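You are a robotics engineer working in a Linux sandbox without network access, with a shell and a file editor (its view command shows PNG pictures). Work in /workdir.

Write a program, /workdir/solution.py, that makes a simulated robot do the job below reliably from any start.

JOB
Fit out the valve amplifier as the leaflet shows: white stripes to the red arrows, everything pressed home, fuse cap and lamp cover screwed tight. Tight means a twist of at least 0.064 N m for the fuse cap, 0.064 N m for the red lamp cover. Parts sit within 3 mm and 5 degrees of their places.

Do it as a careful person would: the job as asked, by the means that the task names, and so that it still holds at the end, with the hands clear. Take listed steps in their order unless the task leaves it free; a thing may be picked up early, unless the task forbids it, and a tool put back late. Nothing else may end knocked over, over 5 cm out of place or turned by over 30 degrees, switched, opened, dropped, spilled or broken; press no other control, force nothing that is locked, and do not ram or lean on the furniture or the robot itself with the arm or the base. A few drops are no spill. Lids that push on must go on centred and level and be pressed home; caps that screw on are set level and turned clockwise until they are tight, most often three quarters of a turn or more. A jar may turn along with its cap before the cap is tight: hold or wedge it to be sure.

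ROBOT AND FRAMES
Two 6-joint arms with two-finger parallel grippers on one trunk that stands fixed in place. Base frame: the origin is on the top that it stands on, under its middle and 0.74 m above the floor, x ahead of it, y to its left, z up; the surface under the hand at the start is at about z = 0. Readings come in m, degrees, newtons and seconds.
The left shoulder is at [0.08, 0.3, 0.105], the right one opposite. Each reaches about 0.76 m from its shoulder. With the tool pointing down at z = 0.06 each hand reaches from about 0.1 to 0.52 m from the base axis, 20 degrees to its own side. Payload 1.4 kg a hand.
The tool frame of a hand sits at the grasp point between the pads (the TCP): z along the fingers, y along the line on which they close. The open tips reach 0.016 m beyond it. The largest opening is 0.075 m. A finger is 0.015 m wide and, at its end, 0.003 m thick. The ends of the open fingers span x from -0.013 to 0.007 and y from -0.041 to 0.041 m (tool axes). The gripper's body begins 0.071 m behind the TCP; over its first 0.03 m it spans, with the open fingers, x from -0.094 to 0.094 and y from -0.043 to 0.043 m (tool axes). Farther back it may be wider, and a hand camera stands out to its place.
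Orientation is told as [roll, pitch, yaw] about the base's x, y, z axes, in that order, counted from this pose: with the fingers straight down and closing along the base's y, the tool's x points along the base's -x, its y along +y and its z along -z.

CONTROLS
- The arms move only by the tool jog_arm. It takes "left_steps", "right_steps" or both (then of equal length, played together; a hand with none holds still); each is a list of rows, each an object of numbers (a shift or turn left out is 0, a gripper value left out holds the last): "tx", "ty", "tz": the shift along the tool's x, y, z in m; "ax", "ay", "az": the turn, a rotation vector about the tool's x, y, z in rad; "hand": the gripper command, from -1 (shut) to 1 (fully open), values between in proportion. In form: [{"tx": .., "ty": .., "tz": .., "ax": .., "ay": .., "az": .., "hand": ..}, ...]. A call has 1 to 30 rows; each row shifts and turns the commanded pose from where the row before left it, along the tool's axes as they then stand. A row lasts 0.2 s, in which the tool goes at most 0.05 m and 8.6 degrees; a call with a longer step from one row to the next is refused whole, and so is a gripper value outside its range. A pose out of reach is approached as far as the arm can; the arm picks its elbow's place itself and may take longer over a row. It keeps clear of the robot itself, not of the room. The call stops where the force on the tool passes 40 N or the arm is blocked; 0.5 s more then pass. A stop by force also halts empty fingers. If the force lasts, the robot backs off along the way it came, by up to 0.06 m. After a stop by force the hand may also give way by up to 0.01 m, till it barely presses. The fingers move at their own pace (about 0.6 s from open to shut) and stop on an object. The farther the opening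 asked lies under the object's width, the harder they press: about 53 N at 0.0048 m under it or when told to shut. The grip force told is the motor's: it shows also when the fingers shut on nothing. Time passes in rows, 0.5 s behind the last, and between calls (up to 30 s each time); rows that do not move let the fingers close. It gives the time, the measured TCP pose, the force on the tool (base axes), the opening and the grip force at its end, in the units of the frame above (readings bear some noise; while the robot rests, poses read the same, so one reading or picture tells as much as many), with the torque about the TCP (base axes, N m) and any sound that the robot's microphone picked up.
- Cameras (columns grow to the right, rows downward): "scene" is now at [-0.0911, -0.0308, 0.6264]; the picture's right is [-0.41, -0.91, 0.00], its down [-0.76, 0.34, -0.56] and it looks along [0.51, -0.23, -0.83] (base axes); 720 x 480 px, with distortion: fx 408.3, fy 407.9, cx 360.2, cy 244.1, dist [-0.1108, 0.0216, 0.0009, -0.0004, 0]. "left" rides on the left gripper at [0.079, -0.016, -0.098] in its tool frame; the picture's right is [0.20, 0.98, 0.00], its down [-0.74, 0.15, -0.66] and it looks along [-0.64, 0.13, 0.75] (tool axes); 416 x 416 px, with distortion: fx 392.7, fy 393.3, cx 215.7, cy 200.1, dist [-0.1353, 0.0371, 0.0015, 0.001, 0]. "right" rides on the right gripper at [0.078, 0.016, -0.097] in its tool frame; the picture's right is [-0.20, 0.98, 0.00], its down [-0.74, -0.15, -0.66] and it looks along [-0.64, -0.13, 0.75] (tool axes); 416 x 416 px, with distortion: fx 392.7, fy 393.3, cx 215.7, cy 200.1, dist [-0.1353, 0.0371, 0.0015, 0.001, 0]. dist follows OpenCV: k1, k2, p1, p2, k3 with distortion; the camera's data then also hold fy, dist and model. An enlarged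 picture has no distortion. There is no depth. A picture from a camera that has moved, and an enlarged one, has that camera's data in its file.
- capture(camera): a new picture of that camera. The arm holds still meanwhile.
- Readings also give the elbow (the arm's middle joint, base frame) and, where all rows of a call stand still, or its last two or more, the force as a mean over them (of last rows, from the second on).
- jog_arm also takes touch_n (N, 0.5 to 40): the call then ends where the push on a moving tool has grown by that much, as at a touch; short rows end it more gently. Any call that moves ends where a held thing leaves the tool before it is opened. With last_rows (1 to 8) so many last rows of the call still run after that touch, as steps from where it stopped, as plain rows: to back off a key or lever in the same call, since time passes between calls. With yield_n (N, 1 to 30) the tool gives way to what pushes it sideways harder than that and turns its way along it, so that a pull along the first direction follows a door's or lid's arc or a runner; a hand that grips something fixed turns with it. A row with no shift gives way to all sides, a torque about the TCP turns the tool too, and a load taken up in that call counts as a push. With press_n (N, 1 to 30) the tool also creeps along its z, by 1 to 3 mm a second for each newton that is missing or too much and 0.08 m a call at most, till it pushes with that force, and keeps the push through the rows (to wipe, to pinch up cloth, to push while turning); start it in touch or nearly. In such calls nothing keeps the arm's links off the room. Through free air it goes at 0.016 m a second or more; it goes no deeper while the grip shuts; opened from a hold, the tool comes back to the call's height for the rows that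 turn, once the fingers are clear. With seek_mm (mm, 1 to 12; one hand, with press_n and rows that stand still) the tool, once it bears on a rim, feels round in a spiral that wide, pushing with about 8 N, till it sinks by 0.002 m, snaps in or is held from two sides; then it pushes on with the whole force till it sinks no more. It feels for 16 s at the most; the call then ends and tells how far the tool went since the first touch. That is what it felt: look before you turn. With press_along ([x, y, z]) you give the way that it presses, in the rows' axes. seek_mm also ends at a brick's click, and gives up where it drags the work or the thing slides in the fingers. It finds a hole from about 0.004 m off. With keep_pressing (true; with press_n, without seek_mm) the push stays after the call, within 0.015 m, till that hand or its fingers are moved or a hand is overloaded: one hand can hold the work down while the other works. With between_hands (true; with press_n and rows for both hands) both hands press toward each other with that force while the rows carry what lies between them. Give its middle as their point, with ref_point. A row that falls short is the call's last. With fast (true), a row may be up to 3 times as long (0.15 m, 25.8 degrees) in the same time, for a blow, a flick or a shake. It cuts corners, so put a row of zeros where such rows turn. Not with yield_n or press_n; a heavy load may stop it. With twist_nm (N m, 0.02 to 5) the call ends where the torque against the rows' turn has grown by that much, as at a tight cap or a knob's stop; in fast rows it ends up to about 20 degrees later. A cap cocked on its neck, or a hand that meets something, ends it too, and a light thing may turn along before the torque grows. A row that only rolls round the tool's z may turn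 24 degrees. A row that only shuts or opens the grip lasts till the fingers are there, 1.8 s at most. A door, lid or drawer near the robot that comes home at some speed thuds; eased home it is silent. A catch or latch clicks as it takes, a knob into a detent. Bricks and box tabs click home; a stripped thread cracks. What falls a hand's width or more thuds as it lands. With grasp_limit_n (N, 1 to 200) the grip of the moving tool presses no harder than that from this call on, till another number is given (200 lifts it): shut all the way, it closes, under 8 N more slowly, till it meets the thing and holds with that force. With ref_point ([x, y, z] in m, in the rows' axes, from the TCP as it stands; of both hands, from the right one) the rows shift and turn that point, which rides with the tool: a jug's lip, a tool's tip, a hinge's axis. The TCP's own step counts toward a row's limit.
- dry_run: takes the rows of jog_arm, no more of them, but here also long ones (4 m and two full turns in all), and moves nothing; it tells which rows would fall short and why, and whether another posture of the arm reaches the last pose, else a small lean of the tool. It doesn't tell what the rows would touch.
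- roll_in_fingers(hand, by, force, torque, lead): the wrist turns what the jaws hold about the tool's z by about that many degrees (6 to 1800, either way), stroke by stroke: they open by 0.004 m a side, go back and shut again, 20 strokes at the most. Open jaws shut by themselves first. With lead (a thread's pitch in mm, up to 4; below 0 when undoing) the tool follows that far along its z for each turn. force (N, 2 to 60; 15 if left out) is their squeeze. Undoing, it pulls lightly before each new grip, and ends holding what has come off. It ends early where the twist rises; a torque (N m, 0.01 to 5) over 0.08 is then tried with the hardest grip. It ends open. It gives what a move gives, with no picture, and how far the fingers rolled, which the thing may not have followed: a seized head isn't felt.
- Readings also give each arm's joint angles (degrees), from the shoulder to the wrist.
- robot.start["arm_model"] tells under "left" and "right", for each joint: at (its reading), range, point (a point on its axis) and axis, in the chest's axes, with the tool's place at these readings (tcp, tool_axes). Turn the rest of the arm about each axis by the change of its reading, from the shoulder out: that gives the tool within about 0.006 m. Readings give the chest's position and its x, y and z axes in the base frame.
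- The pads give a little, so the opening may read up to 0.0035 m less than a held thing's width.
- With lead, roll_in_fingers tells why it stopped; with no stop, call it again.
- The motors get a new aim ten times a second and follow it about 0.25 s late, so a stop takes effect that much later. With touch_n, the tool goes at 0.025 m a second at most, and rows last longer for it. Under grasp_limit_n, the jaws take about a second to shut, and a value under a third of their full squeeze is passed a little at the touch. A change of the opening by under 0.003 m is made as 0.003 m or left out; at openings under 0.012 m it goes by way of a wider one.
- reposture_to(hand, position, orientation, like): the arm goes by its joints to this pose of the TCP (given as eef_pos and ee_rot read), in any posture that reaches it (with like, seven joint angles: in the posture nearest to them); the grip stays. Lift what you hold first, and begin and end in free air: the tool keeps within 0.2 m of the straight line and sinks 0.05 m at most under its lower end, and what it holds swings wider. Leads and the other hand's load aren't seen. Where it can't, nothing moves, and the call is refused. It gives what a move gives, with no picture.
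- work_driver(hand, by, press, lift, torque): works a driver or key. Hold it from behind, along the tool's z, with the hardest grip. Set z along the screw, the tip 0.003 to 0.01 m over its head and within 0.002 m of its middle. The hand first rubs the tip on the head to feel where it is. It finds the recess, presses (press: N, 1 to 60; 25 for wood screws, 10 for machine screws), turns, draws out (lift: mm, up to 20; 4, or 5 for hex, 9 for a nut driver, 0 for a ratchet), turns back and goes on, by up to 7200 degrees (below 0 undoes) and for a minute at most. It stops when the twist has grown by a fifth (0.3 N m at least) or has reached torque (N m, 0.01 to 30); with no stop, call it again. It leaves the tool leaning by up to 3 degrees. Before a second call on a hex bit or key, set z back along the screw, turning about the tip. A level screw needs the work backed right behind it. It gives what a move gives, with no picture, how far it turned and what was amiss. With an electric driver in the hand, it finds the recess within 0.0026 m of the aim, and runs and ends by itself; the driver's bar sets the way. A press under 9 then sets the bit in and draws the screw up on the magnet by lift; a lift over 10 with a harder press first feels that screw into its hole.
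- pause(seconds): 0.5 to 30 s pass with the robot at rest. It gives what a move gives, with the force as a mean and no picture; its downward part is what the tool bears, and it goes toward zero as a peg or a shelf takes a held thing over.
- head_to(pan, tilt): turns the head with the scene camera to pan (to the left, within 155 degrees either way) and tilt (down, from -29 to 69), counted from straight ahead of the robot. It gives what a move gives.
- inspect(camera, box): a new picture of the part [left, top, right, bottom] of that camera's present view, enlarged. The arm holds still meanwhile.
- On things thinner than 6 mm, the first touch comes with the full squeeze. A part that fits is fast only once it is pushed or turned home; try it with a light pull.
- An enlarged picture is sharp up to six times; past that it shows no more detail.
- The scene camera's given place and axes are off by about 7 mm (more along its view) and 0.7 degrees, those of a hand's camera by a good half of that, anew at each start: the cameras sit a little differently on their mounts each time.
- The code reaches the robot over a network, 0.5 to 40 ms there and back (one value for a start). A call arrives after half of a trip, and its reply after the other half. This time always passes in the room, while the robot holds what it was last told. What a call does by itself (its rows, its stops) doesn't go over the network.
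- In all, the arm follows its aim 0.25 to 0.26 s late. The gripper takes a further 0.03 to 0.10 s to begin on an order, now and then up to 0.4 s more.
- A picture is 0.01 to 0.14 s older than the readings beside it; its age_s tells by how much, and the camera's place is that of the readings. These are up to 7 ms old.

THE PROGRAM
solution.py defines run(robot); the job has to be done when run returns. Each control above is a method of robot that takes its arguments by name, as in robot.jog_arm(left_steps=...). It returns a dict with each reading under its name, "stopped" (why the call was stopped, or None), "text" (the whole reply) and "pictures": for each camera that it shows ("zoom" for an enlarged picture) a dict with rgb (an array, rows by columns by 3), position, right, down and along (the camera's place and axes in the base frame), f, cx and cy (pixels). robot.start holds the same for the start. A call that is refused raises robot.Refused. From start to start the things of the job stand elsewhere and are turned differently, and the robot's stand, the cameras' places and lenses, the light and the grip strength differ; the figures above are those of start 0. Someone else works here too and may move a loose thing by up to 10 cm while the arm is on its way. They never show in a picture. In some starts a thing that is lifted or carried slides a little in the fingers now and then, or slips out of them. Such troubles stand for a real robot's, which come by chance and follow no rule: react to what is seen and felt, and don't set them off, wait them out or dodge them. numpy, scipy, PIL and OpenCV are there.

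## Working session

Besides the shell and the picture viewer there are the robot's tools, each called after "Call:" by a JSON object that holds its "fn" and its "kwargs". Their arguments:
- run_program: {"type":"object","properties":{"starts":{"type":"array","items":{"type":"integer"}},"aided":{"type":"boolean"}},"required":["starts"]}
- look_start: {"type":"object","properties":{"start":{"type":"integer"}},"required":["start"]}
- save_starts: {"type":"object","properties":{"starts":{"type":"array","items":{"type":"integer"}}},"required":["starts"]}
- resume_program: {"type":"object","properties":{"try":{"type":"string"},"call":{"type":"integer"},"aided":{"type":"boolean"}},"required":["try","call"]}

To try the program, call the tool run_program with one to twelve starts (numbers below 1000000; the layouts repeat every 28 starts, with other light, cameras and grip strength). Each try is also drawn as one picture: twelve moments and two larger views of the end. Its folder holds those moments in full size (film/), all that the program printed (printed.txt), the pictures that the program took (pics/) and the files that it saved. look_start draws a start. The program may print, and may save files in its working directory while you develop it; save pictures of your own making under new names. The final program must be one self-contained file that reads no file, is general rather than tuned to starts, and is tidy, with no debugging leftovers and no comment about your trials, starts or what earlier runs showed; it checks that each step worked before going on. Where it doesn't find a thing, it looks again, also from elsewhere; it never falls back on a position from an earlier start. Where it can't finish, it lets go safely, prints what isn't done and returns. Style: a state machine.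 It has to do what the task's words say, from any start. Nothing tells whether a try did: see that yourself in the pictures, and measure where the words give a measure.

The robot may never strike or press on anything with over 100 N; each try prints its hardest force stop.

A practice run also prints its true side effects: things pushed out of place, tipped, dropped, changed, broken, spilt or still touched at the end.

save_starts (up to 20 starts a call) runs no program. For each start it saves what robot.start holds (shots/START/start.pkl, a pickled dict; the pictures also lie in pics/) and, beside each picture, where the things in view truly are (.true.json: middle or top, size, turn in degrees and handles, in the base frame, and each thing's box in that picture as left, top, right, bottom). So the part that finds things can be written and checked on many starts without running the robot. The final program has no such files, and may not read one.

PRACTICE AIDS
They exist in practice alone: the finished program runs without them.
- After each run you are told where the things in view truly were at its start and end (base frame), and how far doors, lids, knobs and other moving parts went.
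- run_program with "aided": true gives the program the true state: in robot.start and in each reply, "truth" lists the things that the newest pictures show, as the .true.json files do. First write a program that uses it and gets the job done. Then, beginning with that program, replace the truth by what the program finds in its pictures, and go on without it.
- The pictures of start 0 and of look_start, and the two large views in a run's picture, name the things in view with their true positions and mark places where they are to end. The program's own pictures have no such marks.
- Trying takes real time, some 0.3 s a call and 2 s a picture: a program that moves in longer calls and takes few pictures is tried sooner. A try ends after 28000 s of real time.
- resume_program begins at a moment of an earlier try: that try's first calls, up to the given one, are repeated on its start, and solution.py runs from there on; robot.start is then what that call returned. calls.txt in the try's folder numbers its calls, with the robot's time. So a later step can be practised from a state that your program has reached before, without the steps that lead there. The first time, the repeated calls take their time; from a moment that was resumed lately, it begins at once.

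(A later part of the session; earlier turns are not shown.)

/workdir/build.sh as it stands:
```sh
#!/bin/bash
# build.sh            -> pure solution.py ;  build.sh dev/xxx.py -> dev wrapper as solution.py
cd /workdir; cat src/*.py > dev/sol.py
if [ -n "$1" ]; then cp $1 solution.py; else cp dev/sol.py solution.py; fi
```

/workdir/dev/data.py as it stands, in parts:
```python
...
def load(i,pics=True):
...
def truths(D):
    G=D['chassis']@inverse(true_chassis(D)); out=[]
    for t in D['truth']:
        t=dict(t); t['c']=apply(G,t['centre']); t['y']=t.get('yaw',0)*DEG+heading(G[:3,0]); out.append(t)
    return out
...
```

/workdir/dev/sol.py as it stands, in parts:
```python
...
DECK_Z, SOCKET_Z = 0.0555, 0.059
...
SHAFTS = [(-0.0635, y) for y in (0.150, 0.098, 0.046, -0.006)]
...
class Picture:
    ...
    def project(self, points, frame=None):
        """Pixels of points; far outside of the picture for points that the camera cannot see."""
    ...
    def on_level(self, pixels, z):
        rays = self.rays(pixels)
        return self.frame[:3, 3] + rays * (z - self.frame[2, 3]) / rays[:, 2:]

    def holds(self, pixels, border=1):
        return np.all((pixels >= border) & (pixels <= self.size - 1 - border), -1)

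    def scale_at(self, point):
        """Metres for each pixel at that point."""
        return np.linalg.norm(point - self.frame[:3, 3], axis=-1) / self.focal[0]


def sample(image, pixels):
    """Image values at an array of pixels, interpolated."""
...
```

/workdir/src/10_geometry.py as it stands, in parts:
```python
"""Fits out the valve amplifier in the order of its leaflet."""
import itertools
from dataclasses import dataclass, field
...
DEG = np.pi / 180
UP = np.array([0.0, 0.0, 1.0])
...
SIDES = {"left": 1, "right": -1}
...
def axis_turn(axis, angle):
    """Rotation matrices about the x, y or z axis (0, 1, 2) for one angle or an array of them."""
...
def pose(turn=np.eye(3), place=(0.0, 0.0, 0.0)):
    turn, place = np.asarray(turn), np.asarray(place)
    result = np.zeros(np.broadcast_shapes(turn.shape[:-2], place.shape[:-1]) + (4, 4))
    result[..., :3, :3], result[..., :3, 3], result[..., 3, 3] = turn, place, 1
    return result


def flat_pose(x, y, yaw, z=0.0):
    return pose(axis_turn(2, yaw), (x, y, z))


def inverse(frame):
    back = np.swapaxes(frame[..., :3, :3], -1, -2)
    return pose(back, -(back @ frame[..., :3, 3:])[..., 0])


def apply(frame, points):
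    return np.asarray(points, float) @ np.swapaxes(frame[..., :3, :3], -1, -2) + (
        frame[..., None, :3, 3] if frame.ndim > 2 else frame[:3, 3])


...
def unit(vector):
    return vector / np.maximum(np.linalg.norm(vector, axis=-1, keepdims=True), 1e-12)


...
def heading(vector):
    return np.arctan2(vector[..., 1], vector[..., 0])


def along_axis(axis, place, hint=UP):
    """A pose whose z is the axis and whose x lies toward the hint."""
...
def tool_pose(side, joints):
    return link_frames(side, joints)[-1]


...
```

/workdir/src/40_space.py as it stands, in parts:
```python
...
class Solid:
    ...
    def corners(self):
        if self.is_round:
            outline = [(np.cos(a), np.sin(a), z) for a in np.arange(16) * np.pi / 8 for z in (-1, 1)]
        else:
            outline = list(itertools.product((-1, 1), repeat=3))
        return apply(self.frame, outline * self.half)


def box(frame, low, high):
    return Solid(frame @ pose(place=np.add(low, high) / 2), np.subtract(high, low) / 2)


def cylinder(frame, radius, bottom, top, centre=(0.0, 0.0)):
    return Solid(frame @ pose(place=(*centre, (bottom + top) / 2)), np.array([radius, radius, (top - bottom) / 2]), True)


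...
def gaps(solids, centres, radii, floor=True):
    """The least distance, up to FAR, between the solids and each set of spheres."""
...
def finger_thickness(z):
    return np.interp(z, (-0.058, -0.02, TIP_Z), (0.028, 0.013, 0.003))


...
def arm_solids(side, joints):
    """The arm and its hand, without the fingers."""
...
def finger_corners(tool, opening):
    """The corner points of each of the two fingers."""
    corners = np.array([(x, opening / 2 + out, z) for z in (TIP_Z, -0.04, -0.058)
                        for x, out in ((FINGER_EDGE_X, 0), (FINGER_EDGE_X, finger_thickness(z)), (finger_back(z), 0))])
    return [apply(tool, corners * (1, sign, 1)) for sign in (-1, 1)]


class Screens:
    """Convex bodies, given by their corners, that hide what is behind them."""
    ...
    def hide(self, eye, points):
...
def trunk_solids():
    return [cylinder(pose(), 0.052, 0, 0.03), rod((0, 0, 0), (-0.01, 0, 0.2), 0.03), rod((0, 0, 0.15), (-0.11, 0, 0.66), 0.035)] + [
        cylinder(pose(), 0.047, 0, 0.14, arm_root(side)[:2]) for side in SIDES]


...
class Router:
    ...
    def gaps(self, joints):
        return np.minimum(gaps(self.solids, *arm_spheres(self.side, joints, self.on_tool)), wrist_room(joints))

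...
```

```bash
cd /workdir; cat > src/50_parts.py <<'E'


# ----------------------------------------------------------------------------
# The parts and the bench
# ----------------------------------------------------------------------------

MM = 0.001


@dataclass(eq=False)
class Kind:
    """A sort of part, round about its z, with the foot at z = 0. The tables are in mm.

    body:     (height, radius) along its outside
    look:     (height, radius, colour) along the surface that shows, each colour for the stretch up to there
    mark:     colour and height of the patch by which it is spotted
    stripe:   the heights between which its white stripe lies
    """

    name: str
    body: list
    look: list
    mark: tuple
    stripe: tuple = None

    def __post_init__(self):
        self.heights, self.radii = np.array(self.body).T * MM
        self.length, self.radius = self.heights[-1], self.radii.max()

    def radius_at(self, height):
        return np.interp(height, self.heights, self.radii)


def valve(name, colour, base_top, glass, plates):
    """A valve: pins, a striped base, and clear glass with grey plates and a silvered dome inside."""
    low, high, radius = plates
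    top = glass[-1][0]
    look = [(2, 0, None), (2, 9.8, None), (14, 9.8, None), (14, 14.2, colour), (base_top, 14.2, colour), (base_top, 5, None),
            (low, 5, None), (low, radius, "grey"), (high, radius, "grey"), (high, 5, "grey"), (top - 9, 5, None),
            (top - 9, 10, None), (top - 4, 8, "grey"), (top - 2, 0, "grey")]
    return Kind(name, [(0, 10), (13.9, 10), (14, 14.2), (base_top, 14.2)] + glass, look, (colour, 24), (17, base_top - 2))


TALL = valve("tall valve", "black", 33, [(37, 16), (90, 16), (97, 12), (100, 5)], (43, 81, 10.5))
RECTIFIER = valve("rectifier valve", "red", 36, [(78, 19.5), (96, 13), (106, 12.5), (112, 5)], (47, 92, 9.5))
SHORT = valve("short valve", "brown", 33, [(35, 13.6), (67, 13.6), (73, 10), (76, 4)], (43, 58, 9.5))
CAPACITOR = Kind("blue capacitor", [(0, 10), (13.9, 10), (14, 14.2), (27.9, 14.2), (28, 17), (80, 17), (82, 15)],
                 [(2, 0, None), (2, 9.8, None), (14, 9.8, None), (14, 14.2, "black"), (28, 14.2, "black"), (28, 16, "blue"),
                  (29, 17, "blue"), (80, 17, "blue"), (82, 15, "blue"), (82, 13.5, "blue"), (82, 0, "metal")], ("blue", 55), (16, 26))
SHIELD = Kind("valve shield", [(0, 17.5), (68, 17.2), (70, 15.5)],
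              [(68, 0, None), (68, 16.3, "grey"), (0, 16.5, "inside"), (0, 17.5, "metal"), (68, 17.2, "metal"), (70, 15.5, "metal"),
               (70, 6, "metal"), (70, 0, "inside")], ("metal", 35))
KNOB = Kind("cream knob", [(0, 11.5), (2.9, 11.5), (3, 9.6), (17, 8.3)],
            [(9, 0, None), (9, 3, None), (0, 3, None), (0, 11.5, "cream"), (3, 11.5, "cream"), (3, 9.6, "cream"),
             (16, 8.4, "cream"), (17, 7.6, "cream"), (17, 0, "cream")], ("cream", 10))
COVER = Kind("red lamp cover", [(0, 10), (14, 10), (14.1, 8.8), (23, 8.2), (25, 5)],
             [(20, 0, None), (20, 7, "dark red"), (0, 7, "dark red"), (0, 10, "red"), (14, 10, "red"), (14, 8.8, "red"),
              (22.5, 8, "red"), (24.3, 5, "red"), (25, 0, "red")], ("red", 12))
CAP = Kind("fuse cap", [(0, 10), (18, 10)],
           [(15, 0, None), (15, 7, "black"), (0, 7, "black"), (0, 10, "black"), (17, 10, "black"), (18, 9, "black"), (18, 0, "black")],
           ("black", 9))
BULB = Kind("pilot bulb", [(0, 4.3), (12, 4.3), (22, 4.6), (26, 2)],
            [(0, 0, None), (0, 4.3, "brass"), (12, 4.3, "brass"), (14, 4.6, "cream"), (22, 4.6, "cream"), (24.8, 3.2, "cream"),
             (26, 0, "cream")], ("cream", 20))
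FUSE = Kind("white fuse", [(0, 3), (32, 3)],
            [(0, 0, None), (0, 3.1, "grey"), (6, 3.1, "grey"), (6, 2.9, None), (26, 2.9, "pale"), (26, 3.1, None), (32, 3.1, "grey"),
             (32, 0, "grey")], ("pale", 22))
KINDS = [CAPACITOR, SHIELD, RECTIFIER, SHORT, TALL, KNOB, COVER, CAP, BULB, FUSE]

STRIPE_ANGLES = np.arange(180) * 2 * DEG


@dataclass(eq=False)
class Part:
    """A part; the x of its frame points to where its stripe is or most likely is."""

    kind: Kind
    frame: np.ndarray
    quality: float = 0.0
    fitted: bool = False
    stripe_seen: bool = False
    no_stripe: np.ndarray = field(default_factory=lambda: np.zeros(len(STRIPE_ANGLES), bool))

    def point(self, height):
        return apply(self.frame, (0, 0, height))

    @property
    def middle(self):
        return self.point(self.kind.length / 2)

    @property
    def stands(self):
        return abs(self.frame[2, 2]) > 0.8

    def solids(self):
        kind = self.kind
        if kind.stripe:
            return [cylinder(self.frame, 0.0142, 0.002, 0.04), cylinder(self.frame, kind.radius, 0.028, kind.length)]
        return [cylinder(self.frame, kind.radius, 0, kind.length)]

    def spheres(self):
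        """Spheres (x, y, z, radius) that fill the part, in its own frame."""
        kind, spheres = self.kind, []
        ball = min(kind.radius / 2, 0.006)
        for height in np.linspace(ball, kind.length - ball, 2 + int(kind.length / 0.022)):
            out = max(kind.radius_at(height) - ball, 0)
            spheres += [(out * np.cos(a), out * np.sin(a), height, ball) for a in np.arange(6) * np.pi / 3]
        return np.array(spheres)


FUSE_HOLDER, LAMP_HOLDER = (-0.0635, -0.086), (-0.0635, -0.148)
RACK_HALF, RACK_TOP, RACK_FOOT = (0.124, 0.062), 0.022, 0.008
RACK_HOLES = [(x, y) for x in (-0.093, -0.031, 0.031, 0.093) for y in (-0.031, 0.031)]
TRAY_HALF, TRAY_TOP = (0.124, 0.07), 0.008
FUSE_STANDS = [(-0.092, 0.042), (-0.092, -0.006)]
LEAFLET_LEAN, LEAFLET_HEIGHT, LEAFLET_HALF = 30 * DEG, 0.305, 0.21
MAT = (-0.42, -0.5), (0.375, 0.62)


class Bench:
    """The chassis, what stands round it, and the parts that are known."""

    def __init__(self, chassis):
        self.chassis, self.parts = chassis, []
        self.rack, self.tray = chassis @ flat_pose(0.02, 0.288, 0), chassis @ flat_pose(0.02, -0.3, 0)
        self.leaflet = chassis @ flat_pose(0.18, -0.002, 0)

    def fixtures(self):
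        """What both hides things and stands in the way."""
        chassis = self.chassis
        sheet = self.leaflet @ pose(axis_turn(1, LEAFLET_LEAN))
        return trunk_solids() + [
            box(chassis, (-0.091, -0.192, -0.1), (0.099, 0.188, DECK_Z)),
            box(chassis, (0.042, -0.181, 0), (0.087, -0.093, 0.124)), box(chassis, (0.042, 0.131, 0), (0.091, 0.184, 0.105)),
            cylinder(chassis, 0.0095, 0, 0.073, FUSE_HOLDER), cylinder(chassis, 0.0066, 0, 0.08, FUSE_HOLDER),
            cylinder(chassis, 0.0095, 0, 0.0615, LAMP_HOLDER), cylinder(chassis, 0.0066, 0, 0.068, LAMP_HOLDER),
            box(self.rack, (-RACK_HALF[0], -RACK_HALF[1], -0.1), (*RACK_HALF, RACK_TOP)),
            box(self.tray, (-TRAY_HALF[0], -TRAY_HALF[1], -0.1), (*TRAY_HALF, TRAY_TOP)),
            box(sheet, (0, -LEAFLET_HALF, 0), (0.004, LEAFLET_HALF, LEAFLET_HEIGHT)),
            cylinder(chassis, 0.085, -0.1, 0.05, (0.095, 0.505))] + [
            cylinder(self.tray, 0.009, 0, 0.02, stand) for stand in FUSE_STANDS]

    def obstacles(self, without=()):
        chassis = self.chassis
        room = [box(chassis, (-1, MAT[0][1] - 0.2, 0), (1, MAT[0][1] - 0.005, 1.5)), box(chassis, (MAT[1][0], -1, 0), (0.6, 1.5, 1.5)),
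                box(self.leaflet, (0.06, -LEAFLET_HALF, 0), (0.2, LEAFLET_HALF, 0.1)),
                box(chassis, (0.1, 0.68, 0), (0.4, 1.2, 0.28)), cylinder(chassis, 0.06, 0, 0.075, (0.095, 0.505))]
        shafts = [cylinder(chassis, 0.003, 0, 0.069, shaft) for shaft in SHAFTS]
        return self.fixtures() + room + shafts + [solid for part in self.parts if part not in without for solid in part.solids()]

    def off_tray(self, points):
        """How far points lie beside the tray."""
        return np.linalg.norm(np.maximum(abs(apply(inverse(self.tray), points)[..., :2]) - TRAY_HALF, 0), axis=-1)

    def stood(self, kind, place, upright=True):
        """The foot and axis of a part that stands at that place."""
        if kind.stripe and np.all(abs(apply(inverse(self.rack), place)[:2]) < RACK_HALF):
            ground = RACK_FOOT
        else:
            ground = TRAY_TOP if self.off_tray(place) == 0 else 0.0
        return np.array([*place[:2], ground if upright else ground + kind.length]), UP if upright else -UP

    def laid(self, kind, middles, headings):
        """Feet and axes of a part that has come to lie at these places, on the mat, the tray or both."""
        level = np.stack([np.cos(headings), np.sin(headings), 0 * headings], -1)
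        along = np.union1d(kind.heights, np.linspace(0, kind.length, 9)) - kind.length / 2
        radii = kind.radius_at(along + kind.length / 2)
        beside = self.off_tray(middles[..., None, :] + along[:, None] * level[..., None, :])
        least = np.maximum(radii, np.where(beside < radii, TRAY_TOP + np.sqrt(np.maximum(radii ** 2 - beside ** 2, 0)), 0))
        rises = np.arange(-12, 12.1, 1.0) * DEG
        middle_z = (least[..., None, :] - rises[:, None] * along).max(-1)
        rise = rises[np.argmin(middle_z + 1e-4 * abs(rises), -1)]
        axes = unit(level + rise[..., None] * UP)
        return middles * (1, 1, 0) + middle_z.min(-1)[..., None] * UP - axes * kind.length / 2, axes
E
cat > src/60_vision.py <<'E'


# ----------------------------------------------------------------------------
# Finding the parts in pictures
# ----------------------------------------------------------------------------

DECK_COLOUR = np.array([123, 130, 140])
PALETTE = {
    "mat": [(44, 62, 90), (24, 34, 52), (62, 84, 118)],
    "wood": [(175, 145, 106), (120, 96, 66)],
    "blue": [(34, 75, 185), (22, 48, 120), (70, 110, 220)],
    "black": [(32, 32, 34), (18, 18, 20), (46, 45, 48)],
    "brown": [(132, 75, 54), (80, 44, 32)],
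    "red": [(180, 35, 38), (110, 18, 20), (215, 70, 75)],
    "cloth": [(135, 55, 55), (80, 32, 32)],
    "cream": [(181, 178, 163), (130, 126, 112), (210, 210, 205)],
    "metal": [(150, 152, 164), (100, 103, 112), (215, 218, 235)],
    "smoke": [(58, 66, 78), (72, 76, 84)],
    "brass": [(150, 120, 60), (90, 70, 36)],
}
BLENDS = {"grey": ("black", "smoke", "metal"), "inside": ("black", "smoke"), "dark red": ("red", "black", "brown"), "pale": ("cream", "metal")}
COLOURS = list(PALETTE) + list(BLENDS)
VIEW_STEP, FACE_SAMPLES, EDGE_SAMPLES = 10 * DEG, 110, 130


def colour_place(rgb):
    """Coordinates in which shading moves a colour little."""
    log = np.log(np.asarray(rgb, np.float32) + 8)
    return np.stack([log[..., 0] - log[..., 1], log[..., 2] - log[..., 1], 0.25 * log.mean(-1)], -1) / 0.06


@functools.cache
def colour_table():
    """For each colour of 64 steps a channel, how much it is of each named colour (0 to 255)."""
    places = colour_place(np.indices((64, 64, 64)).reshape(3, -1).T * 4 + 2)
    misses = np.array([np.min([np.sum((places - shade) ** 2, 1) for shade in colour_place(shades)], 0) for shades in PALETTE.values()])
    shares = np.exp((misses.min(0) - misses) / (2 + misses.min(0)))
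    shares = dict(zip(PALETTE, shares / shares.sum(0)))
    return np.array([255 * sum(shares[name] for name in BLENDS.get(colour, [colour])) for colour in COLOURS]).astype(np.uint8)


def white_balance(picture, chassis):
    """Gains that give the bare deck its own colour, or None where too little of it shows."""
    deck = [(x, y, DECK_Z) for x in (-0.027, 0.03) for y in np.arange(-0.08, 0.125, 0.005)]
    pixels = picture.project(apply(chassis, deck))
    colours = sample(cv2.blur(picture.rgb, (5, 5)), pixels)[picture.holds(pixels, 3)].astype(float)
    if len(colours) < 20:
        return None
    return DECK_COLOUR / np.median(colours[colours.sum(1) > 0.75 * np.percentile(colours.sum(1), 80)], axis=0)


class Sight:
    """A picture sorted by colour, with the known things that stand in its way."""

    def __init__(self, picture, gains, bodies):
        self.picture, self.eye, self.screens = picture, picture.frame[:3, 3], Screens(bodies)
        self.rgb = cv2.GaussianBlur(picture.rgb * np.float32(gains), (0, 0), 0.7)
        steps = np.minimum(self.rgb, 255).astype(np.int32) >> 2
        self.shares = colour_table()[:, steps @ (4096, 64, 1)].reshape(-1, picture.size[0])
        self.tones = np.sqrt(self.rgb)

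    def layer(self, colour):
        height = self.picture.size[1]
        return self.shares[COLOURS.index(colour) * height:][:height]

    def share(self, pixels, colours):
        """How much the pixels are of these colours, which are given by their numbers."""
        inside = np.clip(pixels, 0, self.picture.size - 1)
        inside[..., 1] += colours * self.picture.size[1]
        return sample(self.shares, inside) / np.float32(255)

    def sees(self, points):
        return self.picture.holds(self.picture.project(points), 2) & ~self.screens.hide(self.eye, points)

    def edge_scores(self, points, outward, colours, width):
        """How clearly a colour ends at these points."""
        step = outward * max(width, 1.3 * self.picture.scale_at(points.reshape(-1, 3)[0]))
        inner, outer = self.picture.project(points - step), self.picture.project(points + step)
        contrast = np.linalg.norm(sample(self.tones, inner) - sample(self.tones, outer), axis=-1)
        inner_share = self.share(inner, colours)
        return 0.5 * (inner_share - self.share(outer, colours)) + 0.5 * np.tanh(contrast / 2.5) * (0.4 + 0.6 * inner_share)


@functools.cache
def part_view(kind, step):
    """Samples of a part as seen from its +x side, at so many steps from its axis.

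    Each row holds a point, the outward way there and the colour's number; first come samples of faces, then of edges.
    """
    cell = kind.length / 200
    rings = []
    for (z0, r0, _), (z1, r1, colour) in zip(kind.look, kind.look[1:]):
        count = 2 + int(np.hypot(z1 - z0, r1 - r0) * MM / cell * 1.5)
        rings += [(z * MM, r * MM, COLOURS.index(colour) if colour else -1) for z, r in np.linspace((z0, r0), (z1, r1), count)]
    z, radius, colours = np.array(rings).T[..., None]
    around = np.linspace(0, 2 * np.pi, int(10 * kind.radius / cell))
    table = np.stack(np.broadcast_arrays(radius * np.cos(around), radius * np.sin(around), z, colours), -1).reshape(-1, 4)
    axes = axis_turn(1, step * VIEW_STEP)
    seen = table[:, :3] @ axes
    order = np.argsort(seen[:, 2], kind="stable")
    cells = np.round((seen[order, :2] - seen[:, :2].min(0)) / cell).astype(int) + 6
    index = np.full(cells.max(0) + 7, -1)
    index[cells[:, 0], cells[:, 1]] = order
    labels = np.where(index < 0, -2, table[index, 3])
    faces, edges = [], []
    for colour in np.unique(labels[labels >= 0]):
        patch = cv2.medianBlur((labels == colour).astype(np.uint8), 3)
        rim = (patch > cv2.erode(patch, np.ones((3, 3)))) & (cv2.dilate((labels == -1).astype(np.uint8), np.ones((5, 5))) == 0)
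        slope = unit(-np.stack(np.gradient(cv2.GaussianBlur(patch.astype(np.float32), (0, 0), 2)), -1)) @ axes.T[:2]
        faces.append(np.insert(table[index[labels == colour]], [3, 3, 3], 0, axis=1))
        if COLOURS[int(colour)] != "grey" or not kind.stripe:
            rim &= labels == colour
            edges.append(np.column_stack([table[index[rim], :3] + 0.4 * cell * slope[rim], slope[rim], table[index[rim], 3]]))
    chance = np.random.default_rng(step)
    return np.concatenate([chance.choice(np.concatenate(rows), count, replace=sum(map(len, rows)) < count)
                           for rows, count in ((faces, FACE_SAMPLES), (edges or faces, EDGE_SAMPLES))])


def agreement(sight, kind, feet, axes, width, alike=True):
    """How well poses of a part agree with a picture, and how much of each shows; poses that are alike share one view."""
    toward = unit(sight.eye - feet - axes * kind.length / 2)
    side = unit(np.cross(axes, toward))
    steps = np.round(np.arccos(np.clip(np.sum(toward * axes, -1), -1, 1)) / VIEW_STEP).astype(int)
    view = np.array([part_view(kind, step) for step in (steps[:1] if alike else steps)])
    turns = np.stack([np.cross(side, axes), side, axes], -2)
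    points, colours = feet[:, None] + view[..., :3] @ turns, view[..., 6]
    faces, edges = np.s_[:, :FACE_SAMPLES], np.s_[:, FACE_SAMPLES:]
    shows = sight.sees(points[:len(view)])
    face_scores = (1.5 * sight.share(sight.picture.project(points[faces]), colours[faces]) - 0.5) * shows[faces]
    edge_scores = sight.edge_scores(points[edges], view[edges][..., 3:6] @ turns, colours[edges], width) * shows[edges]
    return 0.4 * face_scores.mean(1) + 0.6 * edge_scores.mean(1), 0.4 * shows[faces].mean(1) + 0.6 * shows[edges].mean(1)


def climb(score, spread, rounds=7, count=70):
    """The offsets that score best, by drawing ever closer round the best so far; the score is also told how close."""
    chance, best, spread = np.random.default_rng(0), np.zeros(len(spread)), np.diag(spread)
    for turn in range(rounds):
        draws = chance.normal(size=(count // 2, len(best))) @ spread
        draws = best + np.concatenate([0 * draws[:1], draws, -draws])
        leaders = draws[np.argsort(-score(draws, 0.6 ** turn))[:count // 8]]
        best = leaders.mean(0)
        spread = np.linalg.cholesky(0.7 * np.atleast_2d(np.cov(leaders.T)) + 0.22 * spread.T @ spread).T
    return best


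def fit_part(sights, kind, poses, spread, reach, rounds=7):
    """The best foot and axis among those that a function makes of offsets, with the score and the share that shows."""
    def score(offsets, closeness):
        feet, axes = poses(offsets)
        stray = 0.002 * np.sum((offsets / spread) ** 2, 1)
        return sum(agreement(sight, kind, feet, axes, reach * closeness)[0] for sight in sights) - stray

    feet, axes = poses(climb(score, spread, rounds)[None])
    scores, shown = np.sum([agreement(sight, kind, feet, axes, 0.0008) for sight in sights], 0)[:, 0]
    return feet[0], axes[0], scores, shown


def fit_resting(sights, bench, kind, foot, axis, reach):
    """Fits a part that stands or lies about there."""
    middle = foot + axis * kind.length / 2
    if abs(axis[2]) > 0.8:
        def poses(offsets):
            return foot + np.pad(offsets, ((0, 0), (0, 1))), np.tile(axis, (len(offsets), 1))
        return fit_part(sights, kind, poses, [reach, reach], reach / 2)

    def poses(offsets):
        return bench.laid(kind, middle + offsets * (1, 1, 0), heading(axis) + offsets[:, 2])
    return fit_part(sights, kind, poses, [reach, reach, 2.5 * reach / kind.length], reach / 2)


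def quality_of(score, shown):
    """A score that forgives what is hidden, but only in part."""
    return score / (0.85 * shown + 0.15 * max(shown, 1))


def spots(sight, bench, kind):
    """Pixels round which a picture has the kind's mark colour, where a loose part may be."""
    picture, layer = sight.picture, sight.layer(kind.mark[0])
    level = picture.on_level(picture.size / 2, kind.radius)[0]
    size = max(3, int(0.8 * min(kind.radius, 0.011) / min(picture.scale_at(level), 0.002)) | 1)
    patches = cv2.GaussianBlur(layer, (0, 0), size / 2.5).astype(np.float32) + cv2.GaussianBlur(layer.astype(np.float32), (0, 0), size) / 2
    rows, columns = np.nonzero((patches == cv2.dilate(patches, np.ones((3 * size, 3 * size)))) & (patches > 150))
    pixels = np.column_stack([columns, rows]).astype(float)
    if not len(pixels):
        return pixels
    places = picture.on_level(pixels, max(kind.radius, kind.mark[1] * MM / 2) + 0.008)
    on_mat = np.all((apply(inverse(bench.chassis), places)[:, :2] > MAT[0]) & (apply(inverse(bench.chassis), places)[:, :2] < MAT[1]), 1)
    return pixels[on_mat & sight.sees(places + unit(sight.eye - places) * kind.radius)]


def explain(sight, bench, kind, pixel, solids):
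    """The part that best explains a spot of its mark colour, or None."""
    mark = kind.mark[1] * MM
    sides = np.arange(24) * 15 * DEG
    level = np.column_stack([np.cos(sides), np.sin(sides), 0 * sides])
    place = sight.picture.on_level(pixel, kind.radius)[0]
    place = sight.picture.on_level(pixel, kind.radius + TRAY_TOP * (bench.off_tray(place) == 0))[0]
    slides = (-0.014, 0, 0.014) if kind in (SHIELD, CAPACITOR) else (0,)
    middles = np.concatenate([place + level * (kind.length / 2 - mark + slide) for slide in slides])
    feet, axes = bench.laid(kind, middles, np.tile(sides, len(slides)))
    for upright in (True, False) if kind in (SHIELD, KNOB, CAPACITOR) else (True,):
        for height in (mark - kind.length / 4, mark, mark + kind.length / 4):
            ground = bench.stood(kind, sight.picture.on_level(pixel, height)[0])[0][2]
            foot, axis = bench.stood(kind, sight.picture.on_level(pixel, ground + height)[0], upright)
            feet, axes = np.vstack([feet, foot]), np.vstack([axes, axis])
    scores, shown = agreement(sight, kind, feet, axes, 0.25 * kind.radius, alike=False)
    cores = feet[:, None] + axes[:, None] * np.array([0.35, 0.5, 0.8])[:, None] * kind.length
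    scores[gaps(solids, cores, 0.5 * kind.radius, floor=False) < 0] = -1
    fits = []
    while len(fits) < 3 and scores.max() > 0.05:
        best = np.argmax(scores)
        if scores[best] < 0.3 * shown[best] or fits and scores[best] < 0.55 * fits[0][2]:
            break
        fits.append(fit_resting([sight], bench, kind, feet[best], axes[best], 0.3 * kind.radius + 0.001))
        scores[axes @ axes[best] > 0.8] = -1
    if not fits:
        return None
    foot, axis, score, shown = max(fits, key=lambda fit: fit[2])
    return Part(kind, along_axis(axis, foot), quality_of(score, shown))


def find_parts(sights, bench, kind, least):
    """The parts of a kind that show and are not yet known, best first."""
    solids = bench.obstacles()
    seeds = [(np.max(abs(pixel / sight.picture.size - 0.5)), sight, pixel) for sight in sights for pixel in spots(sight, bench, kind)]
    found = []
    for _, sight, pixel in sorted(seeds, key=lambda seed: seed[0]):
        ray = sight.picture.on_level(pixel, 0)
        if not Screens([solid.corners() for part in found for solid in part.solids()]).hide(sight.eye, ray)[0]:
            part = explain(sight, bench, kind, pixel, solids)
            if part and part.quality > least:
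                found.append(part)
    return sorted(found, key=lambda part: -part.quality)


def fit_outline(sights, frame, corners_for, colour):
    """Shifts and turns a flat-standing thing until its outline, which depends on the eye, meets the pictures."""
    shares = np.linspace(0.06, 0.94, 24)[:, None, None]

    def score(offsets, closeness):
        frames = frame @ pose(axis_turn(2, offsets[:, 2]), offsets * (1, 1, 0))
        total = 0
        for sight in sights:
            starts, ends, outward = corners_for(apply(inverse(frame), sight.eye))
            points = apply(frames, (starts + shares * (ends - starts)).reshape(-1, 3))
            shows = sight.sees(points[0])
            if shows.any():
                ways = np.tile(outward, (len(shares), 1))[shows] @ frame[:3, :3].T
                total = total + sight.edge_scores(points[:, shows], ways, COLOURS.index(colour), 0.02 * closeness).sum(1)
        return total - 0.01 * np.sum(offsets ** 2, 1)

    return frame @ flat_pose(*climb(score, [0.018, 0.018, 3 * DEG], 9))


def board_outline(half, top):
    def corners_for(eye):
        outward = np.array([(1, 0, 0), (0, 1, 0), (-1, 0, 0), (0, -1, 0)])
        middles, sideways = outward * (*half, 0), np.cross(UP, outward) * (*half, 0)
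        middles[:, 2] = np.where(np.sum((eye - middles) * outward, 1) > 0, 0, top)
        return middles - sideways, middles + sideways, outward
    return corners_for


def leaflet_outline(eye):
    rise = axis_turn(1, LEAFLET_LEAN)[:, 2]
    left, right = np.array([0, LEAFLET_HALF, 0]), np.array([0, -LEAFLET_HALF, 0])
    top = rise * LEAFLET_HEIGHT
    return (np.array([left, right, left, left + top]), np.array([left + top, right + top, right, right + top]),
            np.array([(0, 1, 0), (0, -1, 0), -rise, rise]))
E
sed -i 's/^import itertools/import functools\nimport itertools/' src/10_geometry.py; sed -i 's/(0.028, 0.013, 0.003)/(0.028, 0.012, 0.003)/' src/40_space.py; ./build.sh dev/e6.py
cat >> dev/data.py <<'E'
def bodies_for(r,bench,cam,fx=True):
    b=[s.corners() for s in bench.fixtures()] if fx else [s.corners() for s in trunk_solids()+bench.fixtures()[5:8]]
    for S in SIDES:
        if S!=cam: b+=[s.corners() for s in arm_solids(S,r['joints'][S])]
        b+=finger_corners(tool_pose(S,r['joints'][S]),r['width'][S])
    return b
def scene_setup(i):
    D=load(i); R=[r for r in D['rec'][1:] if r['p'].camera=='scene']; D['chassis']=R[0]['chassis']; B=Bench(D['chassis']); g=white_balance(R[0]['p'],B.chassis)
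    S=[Sight(r['p'],g,bodies_for(r,B,'scene',False)) for r in R]
    B.rack=fit_outline(S,B.rack,board_outline(RACK_HALF,RACK_TOP),'wood'); B.tray=fit_outline(S,B.tray,board_outline(TRAY_HALF,TRAY_TOP),'wood'); B.leaflet=fit_outline(S,B.leaflet,leaflet_outline,'pale')
    for s,r in zip(S,R): s.screens=Screens(bodies_for(r,B,'scene'))
    return D,B,[s for s,r in zip(S,R) if r['tag']=='tile'],[s for s,r in zip(S,R) if r['tag']=='wide']
E
cd /tmp/w; cat > t.py <<'E'
from data import *
for i in (2,3,5,8,11,12,13,14,15,19,24,26):
    t0=time.time(); D,B,S,W=scene_setup(i); T={t['name']:t for t in truths(D)}; o=[]
    for n,F,dx in (('valve rack',B.rack,0),('amplifier parts board',B.tray,0),('amplifier leaflet',B.leaflet,-.0965)):
        t=T[n]; d=inverse(flat_pose(*t['c'][:2],t['y']+np.pi/2)@pose(place=(dx,0,0)))@F; o.append(np.r_[d[:2,3]*1000,heading(d[:3,0])/DEG])
    print(i,*o,apply(inverse(B.tray),T['white fuse']['c'])*1000,'%.1f'%(time.time()-t0))
E
python3 t.py
```

```text
2 [-2.1 -5.2 -0.2] [ 2.8 -0.   0. ] [ 1.9  0.  -0. ] [-94.8  40.1  24. ] 1.7
3 [-3.8 -0.9  0.1] [ 1.2 -4.   0. ] [ 3.  -0.9 -0.3] [-93.2  45.   24. ] 1.4
5 [-3.1 -6.3 -0.1] [-3.6 -1.1 -0.1] [ 3.1 -0.  -0. ] [-87.6  40.2  24. ] 1.3
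8 [-3.2  0.3 -0.1] [ 0.9 -0.9 -0.5] [4.7 1.1 0.8] [-93.3  40.   24. ] 1.3
11 [ 0.8 -5.7 -0.1] [0.9 9.  0.1] [ 3.7 -1.1  0.2] [-92.9  31.2  24. ] 1.3
12 [ 0.3 -0.4 -0.1] [-2.6  0.   0.1] [ 3.  -0.   0.1] [-89.3  40.2  24. ] 1.3
13 [-4.7 -2.1 -0.1] [ 3.6 -3.1 -0. ] [ 3.2 -0.5 -0.2] [-95.6  43.1  24. ] 1.3
14 [-1.9 -4.8 -0.3] [1.2 6.  0.2] [ 3.1 -0.4  0.1] [-93.4  33.9  24. ] 1.3
15 [6.2 3.1 0.4] [-6.4  1.   2.3] [ 2.2  2.4 -0.6] [-84.   42.3  24. ] 1.3
19 [-3.6  4.   0.1] [-2.4  2.4  0.5] [ 3.7 -0.1 -0. ] [-88.9  37.8  24. ] 1.3
24 [ 0.2 -2.  -0.1] [-0.3  7.1  0.6] [ 3.1 -0.1 -0.4] [-91.8  32.6  24. ] 1.3
26 [ 1.2 -5.8 -0. ] [4.9 8.9 0.6] [ 3.8 -0.5 -0.2] [-97.   30.9  24. ] 1.2
```

```bash
cd /workdir; ls; ls src dev runs | head -80; wc -l src/*.py
```

```text
build.sh
dev
mont.py
pics
runs
shots
solution.py
src
start0
dev:
__pycache__
data.py
e1.py
e2.py
e3.py
e4.py
e5.py
e6.py
exp.py
kin0.py
sol.py

runs:
003_start0
004_start0
004_start1
004_start2
004_start3
004_start4
004_start5
004_start6
004_start7
005_start0
006_start0
006_start2
007_start2
007_start8
008_start24
008_start8
009_start24
009_start25
009_start26
010_start2
010_start24
011_start14
011_start24
012_start12
012_start15
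013_start0
013_start8
014_start0
014_start8
015_start1
015_start2
015_start5
015_start8
016_start10
016_start11
016_start12
016_start13
016_start14
016_start15
016_start16
016_start3
016_start4
016_start6
016_start7
016_start9
017_start17
017_start18
017_start19
017_start20
017_start21
017_start22
017_start23
017_start24
017_start25
017_start26
017_start27

src:
10_geometry.py
20_calibration.py
30_rig.py
40_space.py
50_parts.py
60_vision.py
  177 src/10_geometry.py
  292 src/20_calibration.py
  159 src/30_rig.py
  215 src/40_space.py
  174 src/50_parts.py
  269 src/60_vision.py
 1286 total
```

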